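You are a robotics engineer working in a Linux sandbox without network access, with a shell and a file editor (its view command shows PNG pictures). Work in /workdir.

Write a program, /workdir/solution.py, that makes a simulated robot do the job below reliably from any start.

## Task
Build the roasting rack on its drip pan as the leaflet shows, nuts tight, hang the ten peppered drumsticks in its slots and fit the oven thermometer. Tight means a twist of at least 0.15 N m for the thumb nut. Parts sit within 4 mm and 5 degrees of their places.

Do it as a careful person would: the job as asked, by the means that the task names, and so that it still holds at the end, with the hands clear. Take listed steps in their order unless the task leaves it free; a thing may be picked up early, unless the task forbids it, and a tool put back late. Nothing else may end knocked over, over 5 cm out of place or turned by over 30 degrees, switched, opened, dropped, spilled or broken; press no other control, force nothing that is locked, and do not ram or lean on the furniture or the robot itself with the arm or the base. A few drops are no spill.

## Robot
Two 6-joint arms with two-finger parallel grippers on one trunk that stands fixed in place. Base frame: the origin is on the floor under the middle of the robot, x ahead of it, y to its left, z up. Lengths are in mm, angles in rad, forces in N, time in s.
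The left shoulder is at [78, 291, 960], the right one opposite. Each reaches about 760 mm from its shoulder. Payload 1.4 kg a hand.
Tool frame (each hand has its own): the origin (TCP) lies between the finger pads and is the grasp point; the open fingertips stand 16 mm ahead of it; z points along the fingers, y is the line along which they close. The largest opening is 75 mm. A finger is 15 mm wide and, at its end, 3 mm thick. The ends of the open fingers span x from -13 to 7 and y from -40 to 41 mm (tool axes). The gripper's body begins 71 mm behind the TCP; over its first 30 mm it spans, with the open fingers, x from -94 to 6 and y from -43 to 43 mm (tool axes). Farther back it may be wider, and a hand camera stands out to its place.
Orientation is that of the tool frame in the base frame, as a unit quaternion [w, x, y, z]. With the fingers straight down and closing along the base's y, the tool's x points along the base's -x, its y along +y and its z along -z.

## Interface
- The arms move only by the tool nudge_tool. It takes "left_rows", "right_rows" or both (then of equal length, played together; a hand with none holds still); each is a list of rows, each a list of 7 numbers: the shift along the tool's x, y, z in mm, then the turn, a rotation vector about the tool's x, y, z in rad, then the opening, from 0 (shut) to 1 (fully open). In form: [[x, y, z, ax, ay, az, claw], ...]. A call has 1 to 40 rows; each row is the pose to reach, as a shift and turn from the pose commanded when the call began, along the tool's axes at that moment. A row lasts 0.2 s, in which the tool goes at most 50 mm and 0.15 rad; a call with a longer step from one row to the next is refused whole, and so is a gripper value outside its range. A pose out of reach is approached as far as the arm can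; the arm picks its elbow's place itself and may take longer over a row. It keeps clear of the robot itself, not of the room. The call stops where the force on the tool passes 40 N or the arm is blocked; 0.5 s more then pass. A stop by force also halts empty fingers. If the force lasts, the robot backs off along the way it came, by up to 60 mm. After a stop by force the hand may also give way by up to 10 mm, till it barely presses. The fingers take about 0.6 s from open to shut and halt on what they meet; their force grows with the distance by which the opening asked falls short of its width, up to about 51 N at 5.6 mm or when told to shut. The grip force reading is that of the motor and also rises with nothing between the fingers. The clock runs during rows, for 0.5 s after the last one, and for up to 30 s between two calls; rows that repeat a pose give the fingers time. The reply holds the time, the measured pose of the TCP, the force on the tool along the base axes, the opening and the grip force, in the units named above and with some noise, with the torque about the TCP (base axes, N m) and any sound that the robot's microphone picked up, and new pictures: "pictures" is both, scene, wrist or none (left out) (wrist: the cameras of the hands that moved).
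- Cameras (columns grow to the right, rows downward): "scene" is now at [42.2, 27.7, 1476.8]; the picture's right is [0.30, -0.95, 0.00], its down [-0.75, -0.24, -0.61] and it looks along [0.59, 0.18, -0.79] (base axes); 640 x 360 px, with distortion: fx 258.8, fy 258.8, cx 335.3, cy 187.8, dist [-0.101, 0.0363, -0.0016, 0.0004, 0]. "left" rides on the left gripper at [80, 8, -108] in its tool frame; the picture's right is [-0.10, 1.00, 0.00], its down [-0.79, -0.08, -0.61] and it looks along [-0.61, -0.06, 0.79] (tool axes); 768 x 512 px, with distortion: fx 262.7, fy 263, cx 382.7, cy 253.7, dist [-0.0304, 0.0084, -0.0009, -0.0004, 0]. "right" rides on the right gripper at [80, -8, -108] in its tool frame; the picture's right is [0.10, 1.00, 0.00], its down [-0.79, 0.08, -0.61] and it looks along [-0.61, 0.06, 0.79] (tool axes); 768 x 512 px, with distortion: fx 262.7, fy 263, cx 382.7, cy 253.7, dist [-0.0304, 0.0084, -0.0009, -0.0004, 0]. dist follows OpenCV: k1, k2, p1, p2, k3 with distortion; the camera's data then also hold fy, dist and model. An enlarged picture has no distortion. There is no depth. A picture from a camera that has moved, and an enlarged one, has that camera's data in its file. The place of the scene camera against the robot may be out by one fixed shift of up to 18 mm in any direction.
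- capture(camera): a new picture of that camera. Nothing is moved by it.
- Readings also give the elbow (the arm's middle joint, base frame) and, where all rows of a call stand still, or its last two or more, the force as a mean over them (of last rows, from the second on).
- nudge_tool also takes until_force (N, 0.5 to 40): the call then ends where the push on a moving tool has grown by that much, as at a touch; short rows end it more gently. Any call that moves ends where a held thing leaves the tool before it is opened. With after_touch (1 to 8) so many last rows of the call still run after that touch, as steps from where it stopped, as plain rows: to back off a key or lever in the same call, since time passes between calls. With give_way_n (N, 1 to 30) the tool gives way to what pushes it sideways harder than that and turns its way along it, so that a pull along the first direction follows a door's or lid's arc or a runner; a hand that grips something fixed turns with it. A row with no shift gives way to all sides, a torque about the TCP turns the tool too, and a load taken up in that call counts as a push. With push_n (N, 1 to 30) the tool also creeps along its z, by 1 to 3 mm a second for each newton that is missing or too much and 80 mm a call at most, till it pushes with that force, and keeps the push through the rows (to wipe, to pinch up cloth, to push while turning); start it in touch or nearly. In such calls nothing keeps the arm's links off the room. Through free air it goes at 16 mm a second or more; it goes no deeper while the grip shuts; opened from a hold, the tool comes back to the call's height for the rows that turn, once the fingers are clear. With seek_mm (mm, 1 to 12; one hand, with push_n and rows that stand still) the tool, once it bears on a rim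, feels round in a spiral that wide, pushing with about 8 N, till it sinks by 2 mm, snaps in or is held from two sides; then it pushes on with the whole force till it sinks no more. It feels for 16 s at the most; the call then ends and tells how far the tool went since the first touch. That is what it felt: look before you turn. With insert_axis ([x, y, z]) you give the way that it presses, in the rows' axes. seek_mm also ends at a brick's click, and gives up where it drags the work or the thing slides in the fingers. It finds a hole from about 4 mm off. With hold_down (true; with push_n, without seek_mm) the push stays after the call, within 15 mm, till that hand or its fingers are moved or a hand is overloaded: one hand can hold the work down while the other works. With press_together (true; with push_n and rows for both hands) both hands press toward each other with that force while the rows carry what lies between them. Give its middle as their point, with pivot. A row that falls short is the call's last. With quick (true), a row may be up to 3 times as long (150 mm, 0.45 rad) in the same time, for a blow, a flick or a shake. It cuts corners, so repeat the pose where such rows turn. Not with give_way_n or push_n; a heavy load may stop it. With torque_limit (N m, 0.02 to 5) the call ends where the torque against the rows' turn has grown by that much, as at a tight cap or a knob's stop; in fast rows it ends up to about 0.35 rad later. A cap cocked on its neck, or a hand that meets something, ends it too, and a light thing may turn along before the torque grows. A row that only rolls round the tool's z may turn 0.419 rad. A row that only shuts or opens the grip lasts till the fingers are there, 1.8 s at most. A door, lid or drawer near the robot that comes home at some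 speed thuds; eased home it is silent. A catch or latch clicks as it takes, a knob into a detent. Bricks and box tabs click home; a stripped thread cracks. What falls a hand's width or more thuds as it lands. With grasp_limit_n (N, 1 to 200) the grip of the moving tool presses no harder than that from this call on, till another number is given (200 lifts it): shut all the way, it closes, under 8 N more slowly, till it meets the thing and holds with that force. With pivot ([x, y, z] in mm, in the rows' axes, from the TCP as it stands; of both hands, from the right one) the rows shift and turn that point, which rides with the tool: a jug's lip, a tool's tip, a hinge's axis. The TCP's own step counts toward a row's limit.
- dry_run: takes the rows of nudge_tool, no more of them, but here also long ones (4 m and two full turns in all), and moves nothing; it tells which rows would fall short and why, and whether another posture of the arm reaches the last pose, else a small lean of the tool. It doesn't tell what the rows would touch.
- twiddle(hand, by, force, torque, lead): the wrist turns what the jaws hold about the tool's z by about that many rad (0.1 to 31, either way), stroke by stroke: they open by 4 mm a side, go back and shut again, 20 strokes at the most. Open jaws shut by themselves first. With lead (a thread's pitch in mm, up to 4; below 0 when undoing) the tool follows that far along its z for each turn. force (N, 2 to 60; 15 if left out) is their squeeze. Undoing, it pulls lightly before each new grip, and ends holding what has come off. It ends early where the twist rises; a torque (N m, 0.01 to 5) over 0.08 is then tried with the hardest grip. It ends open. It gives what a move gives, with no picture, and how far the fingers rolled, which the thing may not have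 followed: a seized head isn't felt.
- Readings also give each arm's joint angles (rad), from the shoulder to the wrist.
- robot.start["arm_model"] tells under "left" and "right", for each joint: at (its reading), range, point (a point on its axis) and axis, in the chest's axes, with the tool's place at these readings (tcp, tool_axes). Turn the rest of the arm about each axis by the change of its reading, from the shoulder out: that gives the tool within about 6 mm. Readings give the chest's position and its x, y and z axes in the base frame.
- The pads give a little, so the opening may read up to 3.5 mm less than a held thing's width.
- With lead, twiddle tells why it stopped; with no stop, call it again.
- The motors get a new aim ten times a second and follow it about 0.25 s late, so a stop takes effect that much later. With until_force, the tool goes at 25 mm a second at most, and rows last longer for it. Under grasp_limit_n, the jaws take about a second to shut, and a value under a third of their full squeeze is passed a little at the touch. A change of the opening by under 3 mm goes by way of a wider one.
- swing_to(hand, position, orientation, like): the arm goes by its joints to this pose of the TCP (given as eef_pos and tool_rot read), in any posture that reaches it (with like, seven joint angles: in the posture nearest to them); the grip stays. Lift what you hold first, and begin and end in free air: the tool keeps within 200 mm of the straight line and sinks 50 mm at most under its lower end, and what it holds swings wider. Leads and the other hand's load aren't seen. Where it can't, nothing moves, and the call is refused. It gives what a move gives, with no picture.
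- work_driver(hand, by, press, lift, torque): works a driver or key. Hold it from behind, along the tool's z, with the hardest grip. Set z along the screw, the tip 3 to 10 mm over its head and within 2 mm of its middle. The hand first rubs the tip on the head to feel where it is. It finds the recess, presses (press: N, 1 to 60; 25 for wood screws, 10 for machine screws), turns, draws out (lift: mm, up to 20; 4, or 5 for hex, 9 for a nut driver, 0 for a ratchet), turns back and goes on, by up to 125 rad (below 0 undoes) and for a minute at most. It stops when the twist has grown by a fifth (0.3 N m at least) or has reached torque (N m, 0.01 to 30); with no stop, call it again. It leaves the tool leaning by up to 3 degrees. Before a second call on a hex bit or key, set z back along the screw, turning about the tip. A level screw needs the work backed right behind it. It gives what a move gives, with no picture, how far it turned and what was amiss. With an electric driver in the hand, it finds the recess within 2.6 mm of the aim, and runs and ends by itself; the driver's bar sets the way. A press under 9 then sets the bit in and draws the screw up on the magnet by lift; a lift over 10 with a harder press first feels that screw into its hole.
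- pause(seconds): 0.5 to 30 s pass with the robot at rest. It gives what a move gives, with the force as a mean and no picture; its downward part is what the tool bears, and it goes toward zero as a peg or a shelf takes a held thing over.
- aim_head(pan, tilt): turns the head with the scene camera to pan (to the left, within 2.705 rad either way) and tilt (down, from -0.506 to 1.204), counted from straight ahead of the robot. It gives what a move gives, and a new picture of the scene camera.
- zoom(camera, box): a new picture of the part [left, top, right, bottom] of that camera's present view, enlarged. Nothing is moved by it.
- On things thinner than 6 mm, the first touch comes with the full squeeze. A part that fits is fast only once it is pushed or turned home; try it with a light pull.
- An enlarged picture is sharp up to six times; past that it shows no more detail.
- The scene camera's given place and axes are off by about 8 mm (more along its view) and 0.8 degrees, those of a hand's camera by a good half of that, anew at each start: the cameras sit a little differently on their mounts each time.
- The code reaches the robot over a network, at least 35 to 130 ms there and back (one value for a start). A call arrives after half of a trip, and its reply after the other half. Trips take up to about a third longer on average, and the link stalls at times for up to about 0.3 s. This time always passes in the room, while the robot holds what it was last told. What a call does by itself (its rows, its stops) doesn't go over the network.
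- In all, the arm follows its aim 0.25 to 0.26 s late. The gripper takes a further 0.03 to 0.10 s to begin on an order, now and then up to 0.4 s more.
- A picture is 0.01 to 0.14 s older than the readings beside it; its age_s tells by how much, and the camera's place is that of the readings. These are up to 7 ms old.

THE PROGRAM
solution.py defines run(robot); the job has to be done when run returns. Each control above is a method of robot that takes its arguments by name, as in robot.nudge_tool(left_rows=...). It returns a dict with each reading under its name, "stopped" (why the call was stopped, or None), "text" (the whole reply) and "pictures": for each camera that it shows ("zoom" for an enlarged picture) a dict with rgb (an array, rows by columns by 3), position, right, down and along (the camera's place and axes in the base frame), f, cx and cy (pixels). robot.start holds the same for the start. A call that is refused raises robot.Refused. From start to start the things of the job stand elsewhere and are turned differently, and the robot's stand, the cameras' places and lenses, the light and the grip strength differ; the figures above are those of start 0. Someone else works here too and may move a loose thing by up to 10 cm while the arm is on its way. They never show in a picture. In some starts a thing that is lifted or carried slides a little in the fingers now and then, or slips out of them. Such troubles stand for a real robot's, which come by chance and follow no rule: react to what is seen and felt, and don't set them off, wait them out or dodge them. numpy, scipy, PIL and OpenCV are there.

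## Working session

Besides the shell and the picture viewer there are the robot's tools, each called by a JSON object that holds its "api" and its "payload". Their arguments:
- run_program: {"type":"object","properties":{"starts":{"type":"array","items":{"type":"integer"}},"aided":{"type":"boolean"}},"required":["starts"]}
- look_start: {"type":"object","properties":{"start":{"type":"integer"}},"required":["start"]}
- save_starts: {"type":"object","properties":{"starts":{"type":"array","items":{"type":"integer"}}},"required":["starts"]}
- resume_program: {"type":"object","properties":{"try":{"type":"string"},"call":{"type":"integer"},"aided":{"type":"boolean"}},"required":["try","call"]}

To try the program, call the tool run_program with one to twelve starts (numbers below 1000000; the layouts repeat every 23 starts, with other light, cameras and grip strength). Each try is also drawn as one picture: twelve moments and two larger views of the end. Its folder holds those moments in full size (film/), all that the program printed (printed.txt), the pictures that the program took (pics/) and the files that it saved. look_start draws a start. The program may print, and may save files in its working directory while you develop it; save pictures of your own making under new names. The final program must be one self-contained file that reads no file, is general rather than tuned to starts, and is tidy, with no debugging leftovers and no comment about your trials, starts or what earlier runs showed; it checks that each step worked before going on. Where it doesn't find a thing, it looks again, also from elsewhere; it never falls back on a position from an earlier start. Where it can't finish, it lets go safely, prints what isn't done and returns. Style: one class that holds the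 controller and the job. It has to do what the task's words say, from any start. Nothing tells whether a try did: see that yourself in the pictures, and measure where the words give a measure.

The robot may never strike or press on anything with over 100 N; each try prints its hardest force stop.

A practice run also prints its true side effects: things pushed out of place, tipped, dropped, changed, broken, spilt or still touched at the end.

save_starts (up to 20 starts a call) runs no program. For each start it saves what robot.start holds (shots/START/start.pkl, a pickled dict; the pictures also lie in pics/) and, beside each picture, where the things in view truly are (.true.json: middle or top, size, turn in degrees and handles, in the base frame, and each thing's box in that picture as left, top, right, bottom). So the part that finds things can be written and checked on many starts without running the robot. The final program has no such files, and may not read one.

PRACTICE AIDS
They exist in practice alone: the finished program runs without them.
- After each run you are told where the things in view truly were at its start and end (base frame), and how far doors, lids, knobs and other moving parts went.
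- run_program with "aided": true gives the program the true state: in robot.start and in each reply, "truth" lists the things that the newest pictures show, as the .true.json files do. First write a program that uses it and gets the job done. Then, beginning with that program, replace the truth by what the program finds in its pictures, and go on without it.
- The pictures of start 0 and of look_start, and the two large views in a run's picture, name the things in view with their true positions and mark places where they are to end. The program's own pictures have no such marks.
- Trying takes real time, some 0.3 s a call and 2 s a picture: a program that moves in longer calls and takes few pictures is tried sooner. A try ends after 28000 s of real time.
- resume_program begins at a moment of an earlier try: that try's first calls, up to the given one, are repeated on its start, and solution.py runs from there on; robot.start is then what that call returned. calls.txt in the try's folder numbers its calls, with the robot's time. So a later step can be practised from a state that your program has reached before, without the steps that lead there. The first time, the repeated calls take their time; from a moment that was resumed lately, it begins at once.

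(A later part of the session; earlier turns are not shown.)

{"api": "run_program", "payload": {"starts": [24,28,29,30,35,39,23,26,32,34,37,41], "aided": true}}

```text
start 24: the program ran to its end; ended at 1002 s after 458 calls; force stops 0; side effects: rs nut3 is still touched; picture: runs/014_start24/film.png
truly, at the start (base frame, mm): rack leg middle [405.0, -305.0, 833.0], turned -90.0 degrees; rack leg middle [405.0, -370.0, 833.0], turned -90.0 degrees; rack leg middle [470.0, -305.0, 833.0], turned -90.0 degrees; rack leg middle [470.0, -370.0, 833.0], turned -90.0 degrees; slotted plate middle [440.0, 395.0, 777.0], turned -90.0 degrees; chicken drumstick middle [298.0, 231.0, 766.0], turned 94.0 degrees; chicken drumstick middle [373.0, 231.0, 766.0], turned 87.0 degrees; chicken drumstick middle [438.0, 231.0, 766.0], turned 92.0 degrees; chicken drumstick middle [512.0, 231.0, 766.0], turned 86.0 degrees; chicken drumstick middle [575.0, 231.0, 766.0], turned 93.0 degrees; chicken drumstick middle [300.0, -171.0, 766.0], turned -92.0 degrees; chicken drumstick middle [374.0, -171.0, 766.0], turned -86.0 degrees; chicken drumstick middle [438.0, -171.0, 766.0], turned -93.0 degrees; chicken drumstick middle [512.0, -171.0, 766.0], turned -87.0 degrees; chicken drumstick middle [575.0, -171.0, 766.0], turned -94.0 degrees; oven thermometer middle [609.0, -346.0, 762.0], turned 93.0 degrees
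truly, at the end (base frame, mm): rack leg middle [582.0, 78.0, 837.0], turned 86.0 degrees; rack leg middle [297.0, -13.0, 837.0], turned 0.0 degrees; rack leg middle [582.0, -12.0, 837.0], turned -86.0 degrees; rack leg middle [296.0, 77.0, 837.0], turned 2.0 degrees; slotted plate middle [440.0, 34.0, 919.0], turned -90.0 degrees; chicken drumstick middle [298.0, 232.0, 766.0], turned 94.0 degrees; chicken drumstick middle [374.0, 232.0, 766.0], turned 87.0 degrees; chicken drumstick middle [438.0, 232.0, 766.0], turned 92.0 degrees; chicken drumstick middle [512.0, 232.0, 766.0], turned 86.0 degrees; chicken drumstick middle [575.0, 232.0, 766.0], turned 93.0 degrees; chicken drumstick middle [300.0, -172.0, 766.0], turned -92.0 degrees; chicken drumstick middle [375.0, -172.0, 766.0], turned -86.0 degrees; chicken drumstick middle [437.0, -172.0, 766.0], turned -93.0 degrees; chicken drumstick middle [512.0, -172.0, 766.0], turned -87.0 degrees; chicken drumstick middle [575.0, -172.0, 766.0], turned -94.0 degrees; oven thermometer middle [609.0, -346.0, 762.0], turned 93.0 degrees

start 28: the program ran to its end; ended at 1001 s after 553 calls; force stops 0; side effects: rs nut1 is still touched; picture: runs/014_start28/film.png
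truly, at the start (base frame, mm): rack leg middle [455.0, -205.0, 833.0], turned -90.0 degrees; rack leg middle [455.0, -270.0, 833.0], turned -90.0 degrees; rack leg middle [520.0, -205.0, 833.0], turned -90.0 degrees; rack leg middle [520.0, -270.0, 833.0], turned -90.0 degrees; slotted plate middle [490.0, 495.0, 777.0], turned -90.0 degrees; chicken drumstick middle [349.0, 331.0, 766.0], turned 94.0 degrees; chicken drumstick middle [424.0, 331.0, 766.0], turned 87.0 degrees; chicken drumstick middle [488.0, 331.0, 766.0], turned 92.0 degrees; chicken drumstick middle [562.0, 331.0, 766.0], turned 86.0 degrees; chicken drumstick middle [625.0, 331.0, 766.0], turned 93.0 degrees; chicken drumstick middle [350.0, -71.0, 766.0], turned -92.0 degrees; chicken drumstick middle [424.0, -71.0, 766.0], turned -86.0 degrees; chicken drumstick middle [487.0, -71.0, 766.0], turned -93.0 degrees; chicken drumstick middle [562.0, -71.0, 766.0], turned -87.0 degrees; chicken drumstick middle [625.0, -71.0, 766.0], turned -94.0 degrees; oven thermometer middle [289.0, -444.0, 780.0], turned 160.0 degrees
truly, at the end (base frame, mm): rack leg middle [633.0, 88.0, 837.0], turned 91.0 degrees; rack leg middle [632.0, 177.0, 837.0], turned 86.0 degrees; rack leg middle [346.0, 175.0, 837.0], turned 1.0 degrees; rack leg middle [347.0, 85.0, 837.0], turned 1.0 degrees; slotted plate middle [490.0, 132.0, 919.0], turned -89.0 degrees; chicken drumstick middle [349.0, 332.0, 766.0], turned 94.0 degrees; chicken drumstick middle [424.0, 332.0, 766.0], turned 87.0 degrees; chicken drumstick middle [488.0, 332.0, 766.0], turned 92.0 degrees; chicken drumstick middle [562.0, 332.0, 766.0], turned 86.0 degrees; chicken drumstick middle [625.0, 332.0, 766.0], turned 93.0 degrees; chicken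 drumstick middle [350.0, -72.0, 766.0], turned -92.0 degrees; chicken drumstick middle [424.0, -72.0, 766.0], turned -86.0 degrees; chicken drumstick middle [487.0, -72.0, 766.0], turned -93.0 degrees; chicken drumstick middle [562.0, -72.0, 766.0], turned -87.0 degrees; chicken drumstick middle [625.0, -72.0, 766.0], turned -94.0 degrees; oven thermometer middle [289.0, -444.0, 780.0], turned 160.0 degrees

start 29: the program ran to its end; ended at 1001 s after 513 calls; force stops 0; side effects: none; picture: runs/014_start29/film.png
truly, at the start (base frame, mm): rack leg middle [355.0, -305.0, 833.0], turned -90.0 degrees; rack leg middle [355.0, -370.0, 833.0], turned -90.0 degrees; rack leg middle [420.0, -305.0, 833.0], turned -90.0 degrees; rack leg middle [420.0, -370.0, 833.0], turned -90.0 degrees; slotted plate middle [390.0, 395.0, 777.0], turned -90.0 degrees; chicken drumstick middle [249.0, 231.0, 766.0], turned 94.0 degrees; chicken drumstick middle [324.0, 231.0, 766.0], turned 87.0 degrees; chicken drumstick middle [388.0, 231.0, 766.0], turned 92.0 degrees; chicken drumstick middle [462.0, 231.0, 766.0], turned 86.0 degrees; chicken drumstick middle [525.0, 231.0, 766.0], turned 93.0 degrees; chicken drumstick middle [250.0, -171.0, 766.0], turned -92.0 degrees; chicken drumstick middle [324.0, -171.0, 766.0], turned -86.0 degrees; chicken drumstick middle [387.0, -171.0, 766.0], turned -93.0 degrees; chicken drumstick middle [462.0, -171.0, 766.0], turned -87.0 degrees; chicken drumstick middle [525.0, -171.0, 766.0], turned -94.0 degrees; oven thermometer middle [541.0, -346.0, 772.0], turned 150.0 degrees
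truly, at the end (base frame, mm): rack leg middle [533.0, -15.0, 837.0], turned -90.0 degrees; rack leg middle [247.0, -14.0, 837.0], turned -4.0 degrees; rack leg middle [247.0, 76.0, 837.0], turned -1.0 degrees; slotted plate middle [391.0, 30.0, 919.0], turned -91.0 degrees; chicken drumstick middle [249.0, 232.0, 766.0], turned 94.0 degrees; chicken drumstick middle [324.0, 232.0, 766.0], turned 87.0 degrees; chicken drumstick middle [388.0, 232.0, 766.0], turned 92.0 degrees; chicken drumstick middle [463.0, 232.0, 766.0], turned 86.0 degrees; chicken drumstick middle [525.0, 232.0, 766.0], turned 93.0 degrees; chicken drumstick middle [250.0, -172.0, 766.0], turned -92.0 degrees; chicken drumstick middle [324.0, -172.0, 766.0], turned -86.0 degrees; chicken drumstick middle [387.0, -172.0, 766.0], turned -93.0 degrees; chicken drumstick middle [462.0, -172.0, 766.0], turned -87.0 degrees; chicken drumstick middle [525.0, -172.0, 766.0], turned -94.0 degrees; oven thermometer middle [537.0, -344.0, 772.0], turned 149.0 degrees; thumb nut middle [247.0, -14.0, 914.0], turned 9.0 degrees

start 30: the program ran to its end; ended at 474 s after 271 calls; force stops 0; side effects: none; picture: runs/014_start30/film.png
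truly, at the start (base frame, mm): rack leg middle [355.0, -205.0, 833.0], turned -90.0 degrees; rack leg middle [355.0, -270.0, 833.0], turned -90.0 degrees; rack leg middle [420.0, -205.0, 833.0], turned -90.0 degrees; rack leg middle [420.0, -270.0, 833.0], turned -90.0 degrees; slotted plate middle [390.0, 495.0, 777.0], turned -90.0 degrees; chicken drumstick middle [248.0, 331.0, 766.0], turned 94.0 degrees; chicken drumstick middle [323.0, 331.0, 766.0], turned 87.0 degrees; chicken drumstick middle [388.0, 331.0, 766.0], turned 92.0 degrees; chicken drumstick middle [462.0, 331.0, 766.0], turned 86.0 degrees; chicken drumstick middle [525.0, 331.0, 766.0], turned 93.0 degrees; chicken drumstick middle [250.0, -71.0, 766.0], turned -92.0 degrees; chicken drumstick middle [324.0, -71.0, 766.0], turned -86.0 degrees; chicken drumstick middle [387.0, -71.0, 766.0], turned -93.0 degrees; chicken drumstick middle [462.0, -71.0, 766.0], turned -87.0 degrees; chicken drumstick middle [525.0, -71.0, 766.0], turned -94.0 degrees; oven thermometer middle [269.0, -222.0, 772.0], turned 85.0 degrees
truly, at the end (base frame, mm): rack leg middle [533.0, 175.0, 837.0], turned 0.0 degrees; rack leg middle [533.0, 85.0, 837.0], turned 90.0 degrees; rack leg middle [247.0, 176.0, 837.0], turned 0.0 degrees; rack leg middle [292.0, 18.0, 772.0], turned -16.0 degrees; slotted plate middle [390.0, 495.0, 777.0], turned -90.0 degrees; chicken drumstick middle [248.0, 331.0, 766.0], turned 94.0 degrees; chicken drumstick middle [323.0, 331.0, 766.0], turned 87.0 degrees; chicken drumstick middle [388.0, 331.0, 766.0], turned 92.0 degrees; chicken drumstick middle [462.0, 331.0, 766.0], turned 86.0 degrees; chicken drumstick middle [525.0, 331.0, 766.0], turned 93.0 degrees; chicken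 drumstick middle [250.0, -71.0, 766.0], turned -92.0 degrees; chicken drumstick middle [324.0, -71.0, 766.0], turned -86.0 degrees; chicken drumstick middle [387.0, -71.0, 766.0], turned -93.0 degrees; chicken drumstick middle [462.0, -71.0, 766.0], turned -87.0 degrees; chicken drumstick middle [525.0, -71.0, 766.0], turned -94.0 degrees; oven thermometer middle [269.0, -226.0, 772.0], turned 85.0 degrees
ext_move(kind, goal)
  File "solution.py", line 1495, in next_move
    return self.clearing_move(parts)
           ~~~~~~~~~~~~~~~~~~^^^^^^^
  File "solution.py", line 1509, in clearing_move
    raise Trouble("no %s is within reach" % blocked[0].kind.name)
<run_path>.Trouble: no leg is within reach

start 35: the program ran to its end; ended at 589 s after 335 calls; force stops 0; side effects: none; picture: runs/014_start35/film.png
truly, at the start (base frame, mm): rack leg middle [455.0, -405.0, 833.0], turned -90.0 degrees; rack leg middle [455.0, -470.0, 833.0], turned -90.0 degrees; rack leg middle [520.0, -470.0, 833.0], turned -90.0 degrees; slotted plate middle [490.0, 295.0, 777.0], turned -90.0 degrees; chicken drumstick middle [349.0, 131.0, 766.0], turned 94.0 degrees; chicken drumstick middle [424.0, 131.0, 766.0], turned 87.0 degrees; chicken drumstick middle [488.0, 131.0, 766.0], turned 92.0 degrees; chicken drumstick middle [562.0, 131.0, 766.0], turned 86.0 degrees; chicken drumstick middle [625.0, 131.0, 766.0], turned 93.0 degrees; chicken drumstick middle [350.0, -271.0, 766.0], turned -92.0 degrees; chicken drumstick middle [424.0, -271.0, 766.0], turned -86.0 degrees; chicken drumstick middle [487.0, -271.0, 766.0], turned -93.0 degrees; chicken drumstick middle [562.0, -271.0, 766.0], turned -87.0 degrees; chicken drumstick middle [625.0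, -271.0, 766.0], turned -94.0 degrees; oven thermometer middle [326.0, -383.0, 772.0], turned 160.0 degrees; thumb nut middle [483.0, -523.0, 750.0], turned 147.0 degrees
truly, at the end (base frame, mm): rack leg middle [633.0, -25.0, 837.0], turned -90.0 degrees; rack leg middle [347.0, -115.0, 837.0], turned -90.0 degrees; rack leg middle [633.0, -115.0, 837.0], turned -90.0 degrees; rack leg middle [347.0, -25.0, 837.0], turned -90.0 degrees; slotted plate middle [491.0, -71.0, 919.0], turned -90.0 degrees; chicken drumstick middle [349.0, 131.0, 766.0], turned 94.0 degrees; chicken drumstick middle [424.0, 131.0, 766.0], turned 87.0 degrees; chicken drumstick middle [488.0, 131.0, 766.0], turned 92.0 degrees; chicken drumstick middle [562.0, 131.0, 766.0], turned 86.0 degrees; chicken drumstick middle [625.0, 131.0, 766.0], turned 93.0 degrees; chicken drumstick middle [350.0, -271.0, 766.0], turned -92.0 degrees; chicken drumstick middle [424.0, -271.0, 766.0], turned -86.0 degrees; chicken drumstick middle [487.0, -271.0, 766.0], turned -93.0 degrees; chicken drumstick middle [562.0, -271.0, 766.0], turned -87.0 degrees; chicken drumstick middle [625.0, -271.0, 766.0], turned -94.0 degrees; oven thermometer middle [330.0, -385.0, 772.0], turned 160.0 degrees
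_nut(s,plan,nut,*a); s.say('  turned',r); return r
                                                                                 ~~~~~~~~~~~~~~~~~~~~^^^^^^^^^^^^^^^
  File "solution.py", line 1733, in turn_nut
    raise Trouble("the fingers miss a nut")
<run_path>.Trouble: the fingers miss a nut

start 39: the program ran to its end; ended at 729 s after 473 calls; force stops 0; side effects: none; picture: runs/014_start39/film.png
truly, at the start (base frame, mm): rack leg middle [455.0, -355.0, 833.0], turned -90.0 degrees; rack leg middle [455.0, -420.0, 833.0], turned -90.0 degrees; rack leg middle [520.0, -355.0, 833.0], turned -90.0 degrees; rack leg middle [520.0, -420.0, 833.0], turned -90.0 degrees; slotted plate middle [490.0, 345.0, 777.0], turned -90.0 degrees; chicken drumstick middle [349.0, 181.0, 766.0], turned 94.0 degrees; chicken drumstick middle [424.0, 181.0, 766.0], turned 87.0 degrees; chicken drumstick middle [488.0, 181.0, 766.0], turned 92.0 degrees; chicken drumstick middle [562.0, 181.0, 766.0], turned 86.0 degrees; chicken drumstick middle [625.0, 181.0, 766.0], turned 93.0 degrees; chicken drumstick middle [350.0, -221.0, 766.0], turned -92.0 degrees; chicken drumstick middle [424.0, -221.0, 766.0], turned -86.0 degrees; chicken drumstick middle [487.0, -221.0, 766.0], turned -93.0 degrees; chicken drumstick middle [562.0, -221.0, 766.0], turned -87.0 degrees; chicken drumstick middle [625.0, -221.0, 766.0], turned -94.0 degrees; oven thermometer middle [766.0, -437.0, 752.0], turned -114.0 degrees
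truly, at the end (base frame, mm): rack leg middle [633.0, -64.0, 837.0], turned -91.0 degrees; rack leg middle [347.0, -60.0, 837.0], turned -91.0 degrees; rack leg middle [348.0, 29.0, 837.0], turned -1.0 degrees; rack leg middle [634.0, 26.0, 837.0], turned -1.0 degrees; slotted plate middle [490.0, 345.0, 777.0], turned -90.0 degrees; chicken drumstick middle [349.0, 181.0, 766.0], turned 94.0 degrees; chicken drumstick middle [424.0, 181.0, 766.0], turned 87.0 degrees; chicken drumstick middle [488.0, 181.0, 766.0], turned 92.0 degrees; chicken drumstick middle [562.0, 181.0, 766.0], turned 86.0 degrees; chicken drumstick middle [625.0, 181.0, 766.0], turned 93.0 degrees; chicken drumstick middle [350.0, -221.0, 766.0], turned -92.0 degrees; chicken drumstick middle [424.0, -221.0, 766.0], turned -86.0 degrees; chicken drumstick middle [487.0, -221.0, 766.0], turned -93.0 degrees; chicken drumstick middle [562.0, -221.0, 766.0], turned -87.0 degrees; chicken drumstick middle [625.0, -221.0, 766.0], turned -94.0 degrees; oven thermometer middle [766.0, -437.0, 752.0], turned -114.0 degrees
.confirm(self.let_go(hand, goal, fitted=True), goal, hand)
    ~~~~~~~~~~~~^^^^^^^^^^^^^^^^^^^^^^^^^^^^^^^^^^^^^^^^^^^^^^^^^^
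  File "solution.py", line 1401, in confirm
    raise Trouble("a %s sits %.1f mm off its place" % (kind.name, miss(fit)))
<run_path>.Trouble: a leg sits 3.4 mm off its place

start 23: the program ran to its end; ended at 567 s after 324 calls; force stops 0; side effects: none; picture: runs/014_start23/film.png
truly, at the start (base frame, mm): rack leg middle [405.0, -205.0, 833.0], turned -90.0 degrees; rack leg middle [405.0, -270.0, 833.0], turned -90.0 degrees; rack leg middle [470.0, -205.0, 833.0], turned -90.0 degrees; rack leg middle [470.0, -270.0, 833.0], turned -90.0 degrees; slotted plate middle [440.0, 495.0, 777.0], turned -90.0 degrees; chicken drumstick middle [299.0, 331.0, 766.0], turned 94.0 degrees; chicken drumstick middle [374.0, 331.0, 766.0], turned 87.0 degrees; chicken drumstick middle [438.0, 331.0, 766.0], turned 92.0 degrees; chicken drumstick middle [512.0, 331.0, 766.0], turned 86.0 degrees; chicken drumstick middle [575.0, 331.0, 766.0], turned 93.0 degrees; chicken drumstick middle [300.0, -71.0, 766.0], turned -92.0 degrees; chicken drumstick middle [374.0, -71.0, 766.0], turned -86.0 degrees; chicken drumstick middle [437.0, -71.0, 766.0], turned -93.0 degrees; chicken drumstick middle [512.0, -71.0, 766.0], turned -87.0 degrees; chicken drumstick middle [575.0, -71.0, 766.0], turned -94.0 degrees; oven thermometer middle [635.0, -287.0, 784.0], turned -63.0 degrees
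truly, at the end (base frame, mm): rack leg middle [297.0, 85.0, 837.0], turned 0.0 degrees; rack leg middle [583.0, 85.0, 837.0], turned 90.0 degrees; rack leg middle [297.0, 175.0, 837.0], turned 0.0 degrees; rack leg middle [583.0, 175.0, 837.0], turned 90.0 degrees; slotted plate middle [440.0, 129.0, 919.0], turned -90.0 degrees; chicken drumstick middle [299.0, 331.0, 766.0], turned 94.0 degrees; chicken drumstick middle [374.0, 331.0, 766.0], turned 87.0 degrees; chicken drumstick middle [548.0, 180.0, 858.0], turned -59.0 degrees; chicken drumstick middle [512.0, 331.0, 766.0], turned 86.0 degrees; chicken drumstick middle [575.0, 331.0, 766.0], turned 93.0 degrees; chicken drumstick middle [300.0, -71.0, 766.0], turned -92.0 degrees; chicken drumstick middle [374.0, -71.0, 766.0], turned -86.0 degrees; chicken drumstick middle [437.0, -71.0, 766.0], turned -93.0 degrees; chicken drumstick middle [512.0, -71.0, 766.0], turned -87.0 degrees; chicken drumstick middle [575.0, -71.0, 766.0], turned -94.0 degrees; oven thermometer middle [636.0, -287.0, 784.0], turned -63.0 degrees
ve(kind, goal)
  File "solution.py", line 1495, in next_move
    return self.clearing_move(parts)
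           ~~~~~~~~~~~~~~~~~~^^^^^^^
  File "solution.py", line 1509, in clearing_move
    raise Trouble("no %s is within reach" % blocked[0].kind.name)
<run_path>.Trouble: no drumstick is within reach

start 26: the program ran to its end; ended at 539 s after 324 calls; force stops 0; side effects: none; picture: runs/014_start26/film.png
truly, at the start (base frame, mm): rack leg middle [405.0, -305.0, 833.0], turned -90.0 degrees; rack leg middle [405.0, -370.0, 833.0], turned -90.0 degrees; rack leg middle [470.0, -305.0, 833.0], turned -90.0 degrees; rack leg middle [470.0, -370.0, 833.0], turned -90.0 degrees; slotted plate middle [440.0, 395.0, 777.0], turned -90.0 degrees; chicken drumstick middle [299.0, 231.0, 766.0], turned 94.0 degrees; chicken drumstick middle [374.0, 231.0, 766.0], turned 87.0 degrees; chicken drumstick middle [438.0, 231.0, 766.0], turned 92.0 degrees; chicken drumstick middle [512.0, 231.0, 766.0], turned 86.0 degrees; chicken drumstick middle [575.0, 231.0, 766.0], turned 93.0 degrees; chicken drumstick middle [300.0, -171.0, 766.0], turned -92.0 degrees; chicken drumstick middle [374.0, -171.0, 766.0], turned -86.0 degrees; chicken drumstick middle [437.0, -171.0, 766.0], turned -93.0 degrees; chicken drumstick middle [512.0, -171.0, 766.0], turned -87.0 degrees; chicken drumstick middle [575.0, -171.0, 766.0], turned -94.0 degrees; oven thermometer middle [619.0, -311.0, 758.0], turned 84.0 degrees
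truly, at the end (base frame, mm): rack leg middle [583.0, -15.0, 837.0], turned -90.0 degrees; rack leg middle [297.0, -15.0, 837.0], turned 0.0 degrees; rack leg middle [583.0, 75.0, 837.0], turned 90.0 degrees; rack leg middle [297.0, 75.0, 837.0], turned 0.0 degrees; slotted plate middle [441.0, 30.0, 919.0], turned -90.0 degrees; chicken drumstick middle [547.0, 78.0, 858.0], turned -60.0 degrees; chicken drumstick middle [374.0, 231.0, 766.0], turned 87.0 degrees; chicken drumstick middle [438.0, 231.0, 766.0], turned 92.0 degrees; chicken drumstick middle [512.0, 231.0, 766.0], turned 86.0 degrees; chicken drumstick middle [575.0, 231.0, 766.0], turned 93.0 degrees; chicken drumstick middle [300.0, -171.0, 766.0], turned -92.0 degrees; chicken drumstick middle [374.0, -171.0, 766.0], turned -86.0 degrees; chicken drumstick middle [437.0, -171.0, 766.0], turned -93.0 degrees; chicken drumstick middle [512.0, -171.0, 766.0], turned -87.0 degrees; chicken drumstick middle [575.0, -171.0, 766.0], turned -94.0 degrees; oven thermometer middle [619.0, -311.0, 758.0], turned 84.0 degrees
ve(kind, goal)
  File "solution.py", line 1495, in next_move
    return self.clearing_move(parts)
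           ~~~~~~~~~~~~~~~~~~^^^^^^^
  File "solution.py", line 1509, in clearing_move
    raise Trouble("no %s is within reach" % blocked[0].kind.name)
<run_path>.Trouble: no drumstick is within reach

start 32: the program ran to its end; ended at 448 s after 265 calls; force stops 0; side effects: none; picture: runs/014_start32/film.png
truly, at the start (base frame, mm): rack leg middle [455.0, -305.0, 833.0], turned -90.0 degrees; rack leg middle [455.0, -370.0, 833.0], turned -90.0 degrees; rack leg middle [520.0, -305.0, 833.0], turned -90.0 degrees; rack leg middle [520.0, -370.0, 833.0], turned -90.0 degrees; slotted plate middle [490.0, 395.0, 777.0], turned -90.0 degrees; chicken drumstick middle [349.0, 231.0, 766.0], turned 94.0 degrees; chicken drumstick middle [424.0, 231.0, 766.0], turned 87.0 degrees; chicken drumstick middle [488.0, 231.0, 766.0], turned 92.0 degrees; chicken drumstick middle [562.0, 231.0, 766.0], turned 86.0 degrees; chicken drumstick middle [625.0, 231.0, 766.0], turned 93.0 degrees; chicken drumstick middle [350.0, -171.0, 766.0], turned -92.0 degrees; chicken drumstick middle [424.0, -171.0, 766.0], turned -86.0 degrees; chicken drumstick middle [487.0, -171.0, 766.0], turned -93.0 degrees; chicken drumstick middle [562.0, -171.0, 766.0], turned -87.0 degrees; chicken drumstick middle [625.0, -171.0, 766.0], turned -94.0 degrees; thumb nut middle [491.0, -467.0, 747.0], turned -109.0 degrees
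truly, at the end (base frame, mm): rack leg middle [633.0, 75.0, 837.0], turned 0.0 degrees; rack leg middle [347.0, -15.0, 837.0], turned -90.0 degrees; rack leg middle [633.0, -15.0, 837.0], turned -90.0 degrees; rack leg middle [347.0, 75.0, 837.0], turned 0.0 degrees; slotted plate middle [491.0, 30.0, 919.0], turned -90.0 degrees; chicken drumstick middle [600.0, 75.0, 858.0], turned -51.0 degrees; chicken drumstick middle [543.0, 81.0, 858.0], turned -60.0 degrees; chicken drumstick middle [488.0, 231.0, 766.0], turned 92.0 degrees; chicken drumstick middle [562.0, 231.0, 766.0], turned 86.0 degrees; chicken drumstick middle [625.0, 231.0, 766.0], turned 93.0 degrees; chicken drumstick middle [350.0, -171.0, 766.0], turned -92.0 degrees; chicken drumstick middle [424.0, -171.0, 766.0], turned -86.0 degrees; chicken drumstick middle [487.0, -171.0, 766.0], turned -93.0 degrees; chicken drumstick middle [562.0, -171.0, 766.0], turned -87.0 degrees; chicken drumstick middle [625.0, -171.0, 766.0], turned -94.0 degrees; oven thermometer middle [657.0, -372.0, 758.0], turned -72.0 degrees
ve(kind, goal)
  File "solution.py", line 1495, in next_move
    return self.clearing_move(parts)
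           ~~~~~~~~~~~~~~~~~~^^^^^^^
  File "solution.py", line 1509, in clearing_move
    raise Trouble("no %s is within reach" % blocked[0].kind.name)
<run_path>.Trouble: no drumstick is within reach

start 34: the program ran to its end; ended at 767 s after 419 calls; force stops 0; side effects: none; picture: runs/014_start34/film.png
truly, at the start (base frame, mm): rack leg middle [455.0, -355.0, 833.0], turned -90.0 degrees; rack leg middle [455.0, -420.0, 833.0], turned -90.0 degrees; rack leg middle [520.0, -355.0, 833.0], turned -90.0 degrees; rack leg middle [520.0, -420.0, 833.0], turned -90.0 degrees; slotted plate middle [490.0, 345.0, 777.0], turned -90.0 degrees; chicken drumstick middle [349.0, 181.0, 766.0], turned 94.0 degrees; chicken drumstick middle [424.0, 181.0, 766.0], turned 87.0 degrees; chicken drumstick middle [488.0, 181.0, 766.0], turned 92.0 degrees; chicken drumstick middle [562.0, 181.0, 766.0], turned 86.0 degrees; chicken drumstick middle [625.0, 181.0, 766.0], turned 93.0 degrees; chicken drumstick middle [350.0, -221.0, 766.0], turned -92.0 degrees; chicken drumstick middle [424.0, -221.0, 766.0], turned -86.0 degrees; chicken drumstick middle [487.0, -221.0, 766.0], turned -93.0 degrees; chicken drumstick middle [562.0, -221.0, 766.0], turned -87.0 degrees; chicken drumstick middle [625.0, -221.0, 766.0], turned -94.0 degrees; oven thermometer middle [324.0, -424.0, 762.0], turned -68.0 degrees
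truly, at the end (base frame, mm): rack leg middle [852.0, 94.0, 830.0], turned -119.0 degrees; rack leg middle [602.0, 234.0, 839.0], turned -119.0 degrees; rack leg middle [898.0, 171.0, 829.0], turned -29.0 degrees; rack leg middle [645.0, 315.0, 838.0], turned -29.0 degrees; slotted plate middle [776.0, 245.0, 915.0], turned -138.0 degrees; chicken drumstick middle [316.0, 297.0, 761.0], turned 33.0 degrees; chicken drumstick middle [425.0, 329.0, 766.0], turned 101.0 degrees; chicken drumstick middle [485.0, 337.0, 766.0], turned 122.0 degrees; chicken drumstick middle [561.0, 363.0, 766.0], turned 96.0 degrees; chicken drumstick middle [649.0, 383.0, 763.0], turned 148.0 degrees; chicken drumstick middle [350.0, -221.0, 766.0], turned -92.0 degrees; chicken drumstick middle [424.0, -221.0, 766.0], turned -86.0 degrees; chicken drumstick middle [487.0, -221.0, 766.0], turned -93.0 degrees; chicken drumstick middle [562.0, -221.0, 766.0], turned -87.0 degrees; chicken drumstick middle [625.0, -221.0, 766.0], turned -94.0 degrees; oven thermometer middle [324.0, -424.0, 762.0], turned -68.0 degrees
    hand, tool = self.bring(PLATE, goal)
                 ~~~~~~~~~~^^^^^^^^^^^^^
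  File "solution.py", line 1660, in bring
    move = self.next_move(kind, goal)
  File "solution.py", line 1473, in next_move
    raise Trouble("no %s is in sight" % kind.name)
<run_path>.Trouble: no plate is in sight

start 37: the program ran to its end; ended at 781 s after 435 calls; force stops 0; side effects: none; picture: runs/014_start37/film.png
truly, at the start (base frame, mm): rack leg middle [405.0, -355.0, 833.0], turned -90.0 degrees; rack leg middle [405.0, -420.0, 833.0], turned -90.0 degrees; rack leg middle [470.0, -355.0, 833.0], turned -90.0 degrees; rack leg middle [470.0, -420.0, 833.0], turned -90.0 degrees; slotted plate middle [440.0, 345.0, 777.0], turned -90.0 degrees; chicken drumstick middle [299.0, 181.0, 766.0], turned 94.0 degrees; chicken drumstick middle [374.0, 181.0, 766.0], turned 87.0 degrees; chicken drumstick middle [438.0, 181.0, 766.0], turned 92.0 degrees; chicken drumstick middle [512.0, 181.0, 766.0], turned 86.0 degrees; chicken drumstick middle [575.0, 181.0, 766.0], turned 93.0 degrees; chicken drumstick middle [300.0, -221.0, 766.0], turned -92.0 degrees; chicken drumstick middle [374.0, -221.0, 766.0], turned -86.0 degrees; chicken drumstick middle [437.0, -221.0, 766.0], turned -93.0 degrees; chicken drumstick middle [512.0, -221.0, 766.0], turned -87.0 degrees; chicken drumstick middle [575.0, -221.0, 766.0], turned -94.0 degrees; oven thermometer middle [269.0, -382.0, 758.0], turned 86.0 degrees
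truly, at the end (base frame, mm): rack leg middle [314.0, -356.0, 764.0], turned -90.0 degrees; rack leg middle [405.0, -420.0, 833.0], turned -90.0 degrees; rack leg middle [471.0, -356.0, 833.0], turned -89.0 degrees; rack leg middle [470.0, -420.0, 833.0], turned -90.0 degrees; slotted plate middle [440.0, 345.0, 777.0], turned -90.0 degrees; chicken drumstick middle [299.0, 182.0, 766.0], turned 94.0 degrees; chicken drumstick middle [374.0, 182.0, 766.0], turned 87.0 degrees; chicken drumstick middle [438.0, 182.0, 766.0], turned 92.0 degrees; chicken drumstick middle [513.0, 182.0, 766.0], turned 86.0 degrees; chicken drumstick middle [575.0, 182.0, 766.0], turned 93.0 degrees; chicken drumstick middle [300.0, -221.0, 766.0], turned -92.0 degrees; chicken drumstick middle [375.0, -221.0, 766.0], turned -86.0 degrees; chicken drumstick middle [437.0, -221.0, 766.0], turned -93.0 degrees; chicken drumstick middle [512.0, -221.0, 766.0], turned -87.0 degrees; chicken drumstick middle [575.0, -221.0, 766.0], turned -94.0 degrees; oven thermometer middle [269.0, -382.0, 758.0], turned 86.0 degrees
^^^^
  File "solution.py", line 1666, in bring
    self.mate(move.hand, move.place, move.end)
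    ~~~~~~~~~^^^^^^^^^^^^^^^^^^^^^^^^^^^^^^^^^
  File "solution.py", line 1640, in mate
    raise Trouble("a %s does not go into its place" % kind.name)
<run_path>.Trouble: a leg does not go into its place

start 41: the program ran to its end; ended at 430 s after 210 calls; force stops 0; side effects: none; picture: runs/014_start41/film.png
truly, at the start (base frame, mm): rack leg middle [355.0, -255.0, 833.0], turned -90.0 degrees; rack leg middle [355.0, -320.0, 833.0], turned -90.0 degrees; rack leg middle [420.0, -255.0, 833.0], turned -90.0 degrees; rack leg middle [420.0, -320.0, 833.0], turned -90.0 degrees; slotted plate middle [390.0, 445.0, 777.0], turned -90.0 degrees; chicken drumstick middle [249.0, 281.0, 766.0], turned 94.0 degrees; chicken drumstick middle [324.0, 281.0, 766.0], turned 87.0 degrees; chicken drumstick middle [388.0, 281.0, 766.0], turned 92.0 degrees; chicken drumstick middle [462.0, 281.0, 766.0], turned 86.0 degrees; chicken drumstick middle [525.0, 281.0, 766.0], turned 93.0 degrees; chicken drumstick middle [250.0, -121.0, 766.0], turned -92.0 degrees; chicken drumstick middle [324.0, -121.0, 766.0], turned -86.0 degrees; chicken drumstick middle [387.0, -121.0, 766.0], turned -93.0 degrees; chicken drumstick middle [462.0, -121.0, 766.0], turned -87.0 degrees; chicken drumstick middle [525.0, -121.0, 766.0], turned -94.0 degrees; oven thermometer middle [606.0, -130.0, 762.0], turned 46.0 degrees
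truly, at the end (base frame, mm): rack leg middle [536.0, -134.0, 833.0], turned -78.0 degrees; rack leg middle [530.0, -191.0, 833.0], turned -78.0 degrees; rack leg middle [600.0, -118.0, 833.0], turned -77.0 degrees; rack leg middle [595.0, -187.0, 833.0], turned -77.0 degrees; slotted plate middle [408.0, 556.0, 777.0], turned -77.0 degrees; chicken drumstick middle [306.0, 365.0, 766.0], turned 107.0 degrees; chicken drumstick middle [379.0, 382.0, 766.0], turned 100.0 degrees; chicken drumstick middle [442.0, 396.0, 766.0], turned 105.0 degrees; chicken drumstick middle [515.0, 412.0, 766.0], turned 99.0 degrees; chicken drumstick middle [577.0, 426.0, 766.0], turned 106.0 degrees; chicken drumstick middle [394.0, -27.0, 766.0], turned -80.0 degrees; chicken drumstick middle [466.0, -10.0, 766.0], turned -74.0 degrees; chicken drumstick middle [527.0, 2.0, 766.0], turned -81.0 degrees; chicken drumstick middle [600.0, 18.0, 766.0], turned -75.0 degrees; chicken drumstick middle [661.0, 31.0, 766.0], turned -82.0 degrees; oven thermometer middle [771.0, -105.0, 762.0], turned -77.0 degrees
ext_move(kind, goal)
  File "solution.py", line 1495, in next_move
    return self.clearing_move(parts)
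           ~~~~~~~~~~~~~~~~~~^^^^^^^
  File "solution.py", line 1509, in clearing_move
    raise Trouble("no %s is within reach" % blocked[0].kind.name)
<run_path>.Trouble: no leg is within reach
```

```bash
cd /workdir/runs; cut -c1-200 014_start41/log.txt | head -90
```

```text
[0 0s] layout 18
[5 10s] gains scene [ 90. 100. 109.]
[5 10s] PAN [0. 0.] 0.00
[16 13s] stock plate [ -0.8 361.  763.3] t0 y65
[16 13s] stock drumstick [ -64.1 -233.   768.2] t93 y94 [-141.6 -233.2  768.1] t93 y88 [  -4.8 -233.3  768.1] t93 y87 [  72.6 -233.   768.2] t93 y93 [-143.9  228.5  768.1] t92 y-87 [-65.3 228.7 768.1]
[16 13s] stock leg [  29.1 -400.1  897.8] t0 y57 [  29.5 -335.2  897.8] t0 y104 [ -35.5 -335.2  897.7] t0 y124 [ -35.6 -400.2  897.7] t0 y125
[16 13s] stock post [ 114.7 -367.5  817.9] t0 y164
[16 13s] stock thermometer [ 191.9 -188.4  761.9] t92 y137
[19 41s]   look left 319 0.71 [ 0.5 10.1 -4.8] [-0.3 -0.8  1.6]
[21 45s]   look left 183 0.62 [-3.   4.8 -2. ] [-0.4  0.   0. ]
[23 50s]   look left 398 0.76 [4.4 1.4 0.8] [-0.2 -0.1  0. ]
[25 53s]   look left 109 0.77 [0.5 0.9 2.4] [ 0.5 -0.2 -0.1]
[27 56s]   look left 257 0.76 [-0.9 -0.7  0.7] [-0.2  0.3  0. ]
[27 56s]   look left 327 0.93 [2.6 1.9 2.5] [ 0.1 -0.1 -0.1]
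[27 56s] gains left [ 95. 100. 110.]
[31 66s]   look right 261 0.81 [ 0.9 26.4  1.3] [ 1.7 -2.5 -3.8]
[33 70s]   look right 231 0.76 [0.6 0.9 1.2] [ 0.3 -0.3  0.4]
[35 74s]   look right 410 0.75 [ 0.7 -0.2 -0.8] [-0.3 -0.3 -0.3]
[37 78s]   look right 199 0.82 [-2.2  2.2 -0.7] [0.3 0.3 0.8]
[39 81s]   look right 237 0.77 [-1.2 -0.4 -1.2] [-0.3  0.4  0. ]
[39 81s]   look right 322 0.92 [2.7 2.7 0.9] [-0.2 -0.  -0.2]
[39 81s] gains right [125. 100. 109.]
[40 87s] STEP leg (np.float64(143.0), np.float64(45.0), 754.0)
[40 87s] PICK right leg [  29.1 -400.1  897.8] t0 y57 at 115.0 d6 h0 l19 r0 -> [-143.  -45.  754.] t0 h90 l20 r0
[42 91s]   look right UNMATCHED
[43 91s] RECOVER <run_path>.Trouble: a leg is no longer where it was ['insist', 'fit', 'fit', 'push_in', 'bring', 'pick_up', 'pick_up', 'close_look', 'close_look']
[44 96s] STEP leg (np.float64(143.0), np.float64(45.0), 754.0)
[55 96s] stock leg [  29.5 -335.2  897.8] t0 y104 [ -35.5 -335.2  897.7] t0 y124 [ -35.6 -400.2  897.7] t0 y125
[56 105s]   aim_hand [ 150. -430.  750.] right
[57 105s]   look right UNMATCHED
[58 110s]   aim_hand [ 150. -430.  750.] right
[59 110s]   look right UNMATCHED
[60 116s]   aim_hand [ -90. -430.  750.] right
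[61 116s]   look right UNMATCHED
[62 121s]   aim_hand [ -90. -430.  750.] right
[63 121s]   look right UNMATCHED
[64 126s]   aim_hand [ 150. -200.  750.] right
[65 126s]   look right 63 0.66 [ 2.  -3.3  2.4] [ 0.4 -0.9 -0.1]
[66 130s]   aim_hand [ 150. -200.  750.] right
[67 130s]   look right UNMATCHED
[68 135s]   aim_hand [ -90. -200.  750.] right
[69 135s]   look right 174 0.61 [ 4.2 -0.3  1.4] [ 0.3 -0.3 -0.1]
[70 139s]   aim_hand [ -90. -200.  750.] right
[71 139s]   look right 96 0.63 [ 2.4 -0.8 -0.1] [-0.2 -0.4 -0.2]
[73 151s]   aim_hand [150.   0. 750.] left
[74 151s]   look left 114 0.62 [ 1.   0.7 -0.5] [-0.   0.1  0. ]
[75 156s]   aim_hand [150.   0. 750.] left
[76 156s]   look left 81 0.70 [-0.7  0.7 -1.7] [ 0.4  0.3 -0.2]
[77 162s]   aim_hand [-90.   0. 750.] left
[78 162s]   look left 97 0.72 [ 0.3  0.6 -0.2] [ 0.2 -0.1  0. ]
[79 167s]   aim_hand [-90.   0. 750.] left
[80 167s]   look left 183 0.58 [0.3 0.5 0.4] [-0.  0. -0.]
[81 170s]   aim_hand [150. 200. 750.] left
[82 170s]   look left 149 0.54 [ 0.3 -1.6  1. ] [-0.3 -0.1  0. ]
[83 176s]   aim_hand [150. 200. 750.] left
[84 176s]   look left 141 0.69 [-0.   0.  -0.5] [-0.2  0.   0.1]
[85 181s]   aim_hand [-90. 200. 750.] left
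[86 181s]   look left UNMATCHED
[87 186s]   aim_hand [-90. 200. 750.] left
[88 186s]   look left 123 0.61 [ 1.1 -1.3  0.9] [-0.3 -0.2  0.1]
[89 191s]   aim_hand [150. 430. 750.] left
[90 191s]   look left 91 0.61 [ 0.2 -1.3 -1.3] [-0.5  0.1  0.1]
[91 196s]   aim_hand [150. 430. 750.] left
[92 196s]   look left UNMATCHED
[93 200s]   aim_hand [-90. 430. 750.] left
[94 200s]   look left 167 0.66 [ 0.5 -2.2 -0.2] [-0.5 -0.1  0.2]
[95 205s]   aim_hand [-90. 430. 750.] left
[96 205s]   look left 107 0.80 [ 0.2 -1.5 -0.4] [-0.3 -0.   0. ]
[96 205s] PICK right leg [ -35.6 -400.2  897.7] t0 y125 at 115.0 d6 h0 l20 r0 -> [-143.  -45.  754.] t0 h90 l20 r0
[99 212s]   look right 171 0.58 [3.  1.4 1.1] [ 0.8 -0.6  0.4]
[100 212s] RECOVER <run_path>.Trouble: a leg is no longer where it was ['insist', 'fit', 'fit', 'push_in', 'bring', 'pick_up', 'pick_up', 'close_look', 'close_look']
[101 216s] STEP leg (np.float64(143.0), np.float64(45.0), 754.0)
[112 217s] stock leg [  29.5 -335.2  897.8] t0 y104 [ -35.5 -335.2  897.7] t0 y124 [206.4 -23.3 745.8] t90 y91
[113 226s]   aim_hand [ 150. -430.  750.] right
[114 226s]   look right UNMATCHED
[115 231s]   aim_hand [ 150. -430.  750.] right
[116 231s]   look right UNMATCHED
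[117 236s]   aim_hand [ -90. -430.  750.] right
[118 236s]   look right 63 0.64 [3.9 0.7 1.3] [ 0.6 -0.8 -0.3]
[119 240s]   aim_hand [ -90. -430.  750.] right
[120 240s]   look right UNMATCHED
[121 246s]   aim_hand [ 150. -200.  750.] right
[122 246s]   look right UNMATCHED
[123 252s]   aim_hand [ 150. -200.  750.] right
[124 252s]   look right UNMATCHED
[125 257s]   aim_hand [ -90. -200.  750.] right
[126 257s]   look right UNMATCHED
[127 261s]   aim_hand [ -90. -200.  750.] right
[128 261s]   look right UNMATCHED
[130 273s]   aim_hand [150.   0. 750.] left
```

View /workdir/runs/014_start41/film.png

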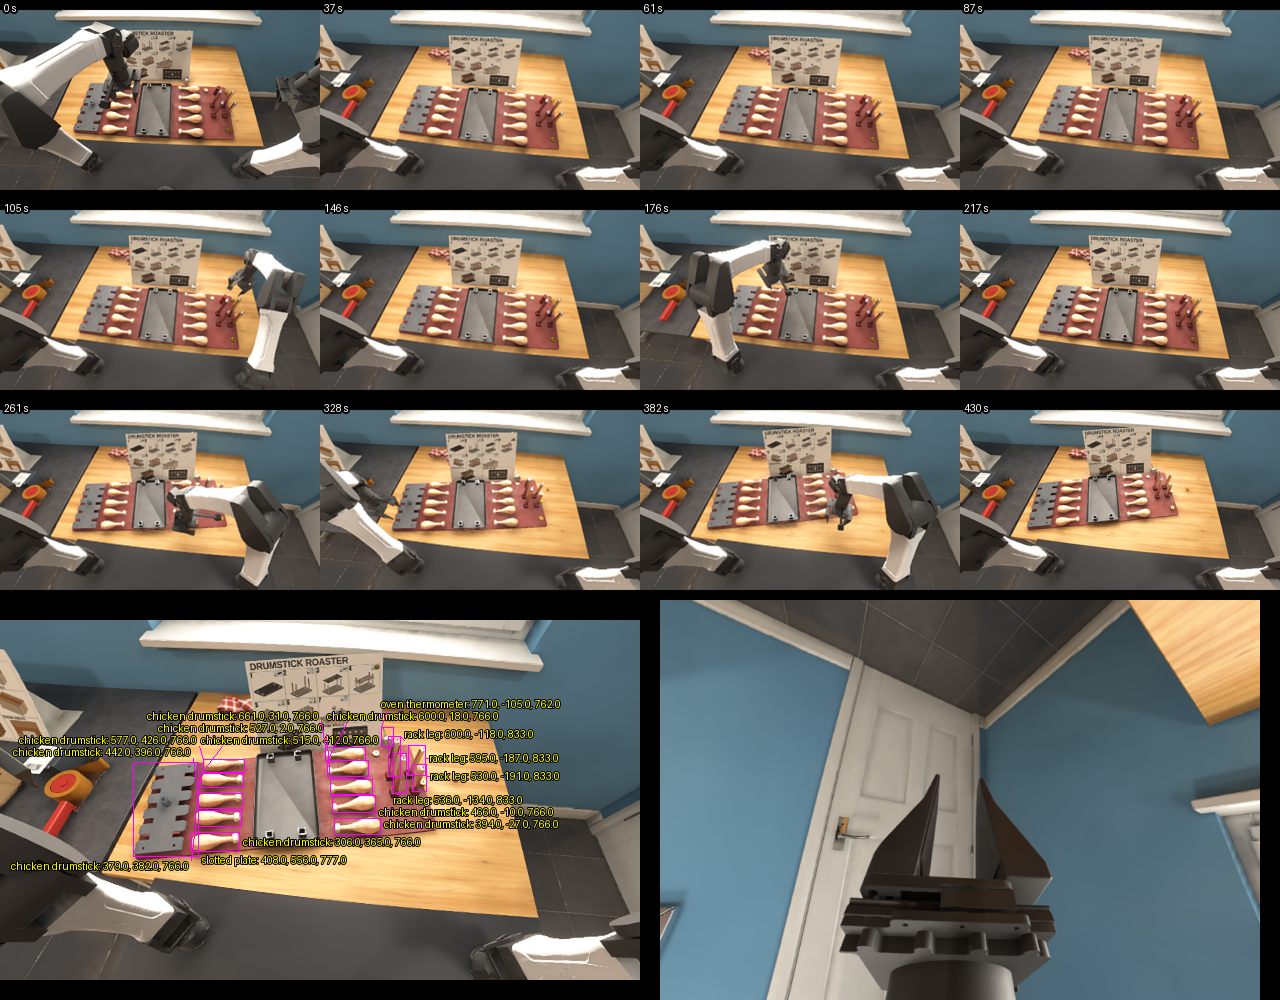

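```bash
cd /workdir/runs; sed -n '90,400p' 014_start41/log.txt | grep -v "aim_hand\|look" | cut -c1-220 | head -40; sed -n '40,44p;97,101p' 014_start41/calls.txt | cut -c1-250; cat ../dev/t31.py; cd ../dev; python t31.py 014_start41 2 39 42 99 105
```

```text
[153 328s] PICK right leg [  29.5 -335.2  897.8] t0 y104 at 115.0 d6 h2 l20 r0 -> [-143.  -45.  754.] t0 h90 l20 r0
[158 341s] STEP leg (np.float64(143.0), np.float64(45.0), 754.0)
[169 342s] stock leg [ -35.5 -335.2  897.7] t0 y124 [206.4 -23.3 745.8] t90 y91 [215.9 181.4 746.1] t90 y97
[194 414s]   hand found leg [-34.9  -1.6 759.8] t90 y-168
[194 414s] PICK right leg [ -35.5 -335.2  897.7] t0 y124 at 115.0 d6 h0 l20 r0 -> [-143.  -45.  754.] t0 h90 l20 r0
[199 428s] STEP leg (np.float64(143.0), np.float64(45.0), 754.0)
[210 429s] stock leg [206.4 -23.3 745.8] t90 y91 [215.9 181.4 746.1] t90 y97 [-34.9  -1.6 759.8] t90 y-168 [241.  242.9 745.5] t90 y101
[210 429s] RECOVER <run_path>.Trouble: no leg is within reach ['insist', 'fit', 'fit', 'push_in', 'bring', 'next_move', 'clearing_move']
[210 429s] Traceback (most recent call last):
  File "solution.py", line 2037, in run
    try: experiment(s)
         ~~~~~~~~~~^^^
  File "solution.py", line 2056, in experiment
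    s.insist(s.get_ready); s.steps(STEPS[:5]); s.checkpoint('plate')
                           ~~~~~~~^^^^^^^^^^^
  File "solution.py", line 2034, in steps
    if not s.done(kind,place): s.insist(s.fit,kind,place)
                               ~~~~~~~~^^^^^^^^^^^^^^^^^^
  File "solution.py", line 1884, in insist
    return step(*arguments)
  File "solution.py", line 1978, in fit
    s.tag=kind.name; s.say('STEP',kind.name,place); RackBuilder.fit(s,kind,place)
                                                    ~~~~~~~~~~~~~~~^^^^^^^^^^^^^^
  File "solution.py", line 1866, in fit
    self.push_in(kind, shifted(goal, THREAD_LENGTH * UP) if kind is NUT else goal)
    ~~~~~~~~~~~~^^^^^^^^^^^^^^^^^^^^^^^^^^^^^^^^^^^^^^^^^^^^^^^^^^^^^^^^^^^^^^^^^^
  File "solution.py", line 1800, in push_in
    hand, tool = self.bring(kind, goal)
                 ~~~~~~~~~~^^^^^^^^^^^^
  File "solution.py", line 1660, in bring
    move = self.next_move(kind, goal)
  File "solution.py", line 1495, in next_move
    return self.clearing_move(parts)
           ~~~~~~~~~~~~~~~~~~^^^^^^^
  File "solution.py", line 1509, in clearing_move
    raise Trouble("no %s is within reach" % blocked[0].kind.name)
<run_path>.Trouble: no leg is within reach

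[210 429s] END real 818 cpu 110
40 86.7 s nudge_tool
41 91.1 s nudge_tool
42 91.2 s capture
43 91.5 s zoom
44 95.5 s nudge_tool
97 208.0 s nudge_tool
98 212.1 s nudge_tool
99 212.2 s capture
100 212.4 s zoom
101 216.0 s nudge_tool
from load import *
run=sys.argv[1]; ns=[int(a) for a in sys.argv[3:]]
ims=[cv2.resize(drawn(V(run,n)),(640,427)) if V(run,n).image.shape[0]>400 else cv2.copyMakeBorder(drawn(V(run,n)),0,67,0,0,0)[:427,:640] for n in ns]
c=int(sys.argv[2])
while len(ims)%c: ims.append(ims[0]*0)
cv2.imwrite('/tmp/a.png',np.vstack([np.hstack(ims[i:i+c]) for i in range(0,len(ims),c)])[...,::-1])Traceback (most recent call last):
  File "/workdir/dev/t31.py", line 3, in <module>
    ims=[cv2.resize(drawn(V(run,n)),(640,427)) if V(run,n).image.shape[0]>400 else cv2.copyMakeBorder(drawn(V(run,n)),0,67,0,0,0)[:427,:640] for n in ns]
                                                  ~^^^^^^^
  File "/workdir/dev/load.py", line 20, in V
    d=pickle.load(open(glob.glob(f'/workdir/runs/{run}/v/{n:04d}.pkl')[0],'rb')); im=np.ascontiguousarray(cv2.imdecode(d['png'],1)[...,::-1])
                       ~~~~~~~~~~~~~~~~~~~~~~~~~~~~~~~~~~~~~~~~~~~~~~~^^^
IndexError: list index out of range
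```

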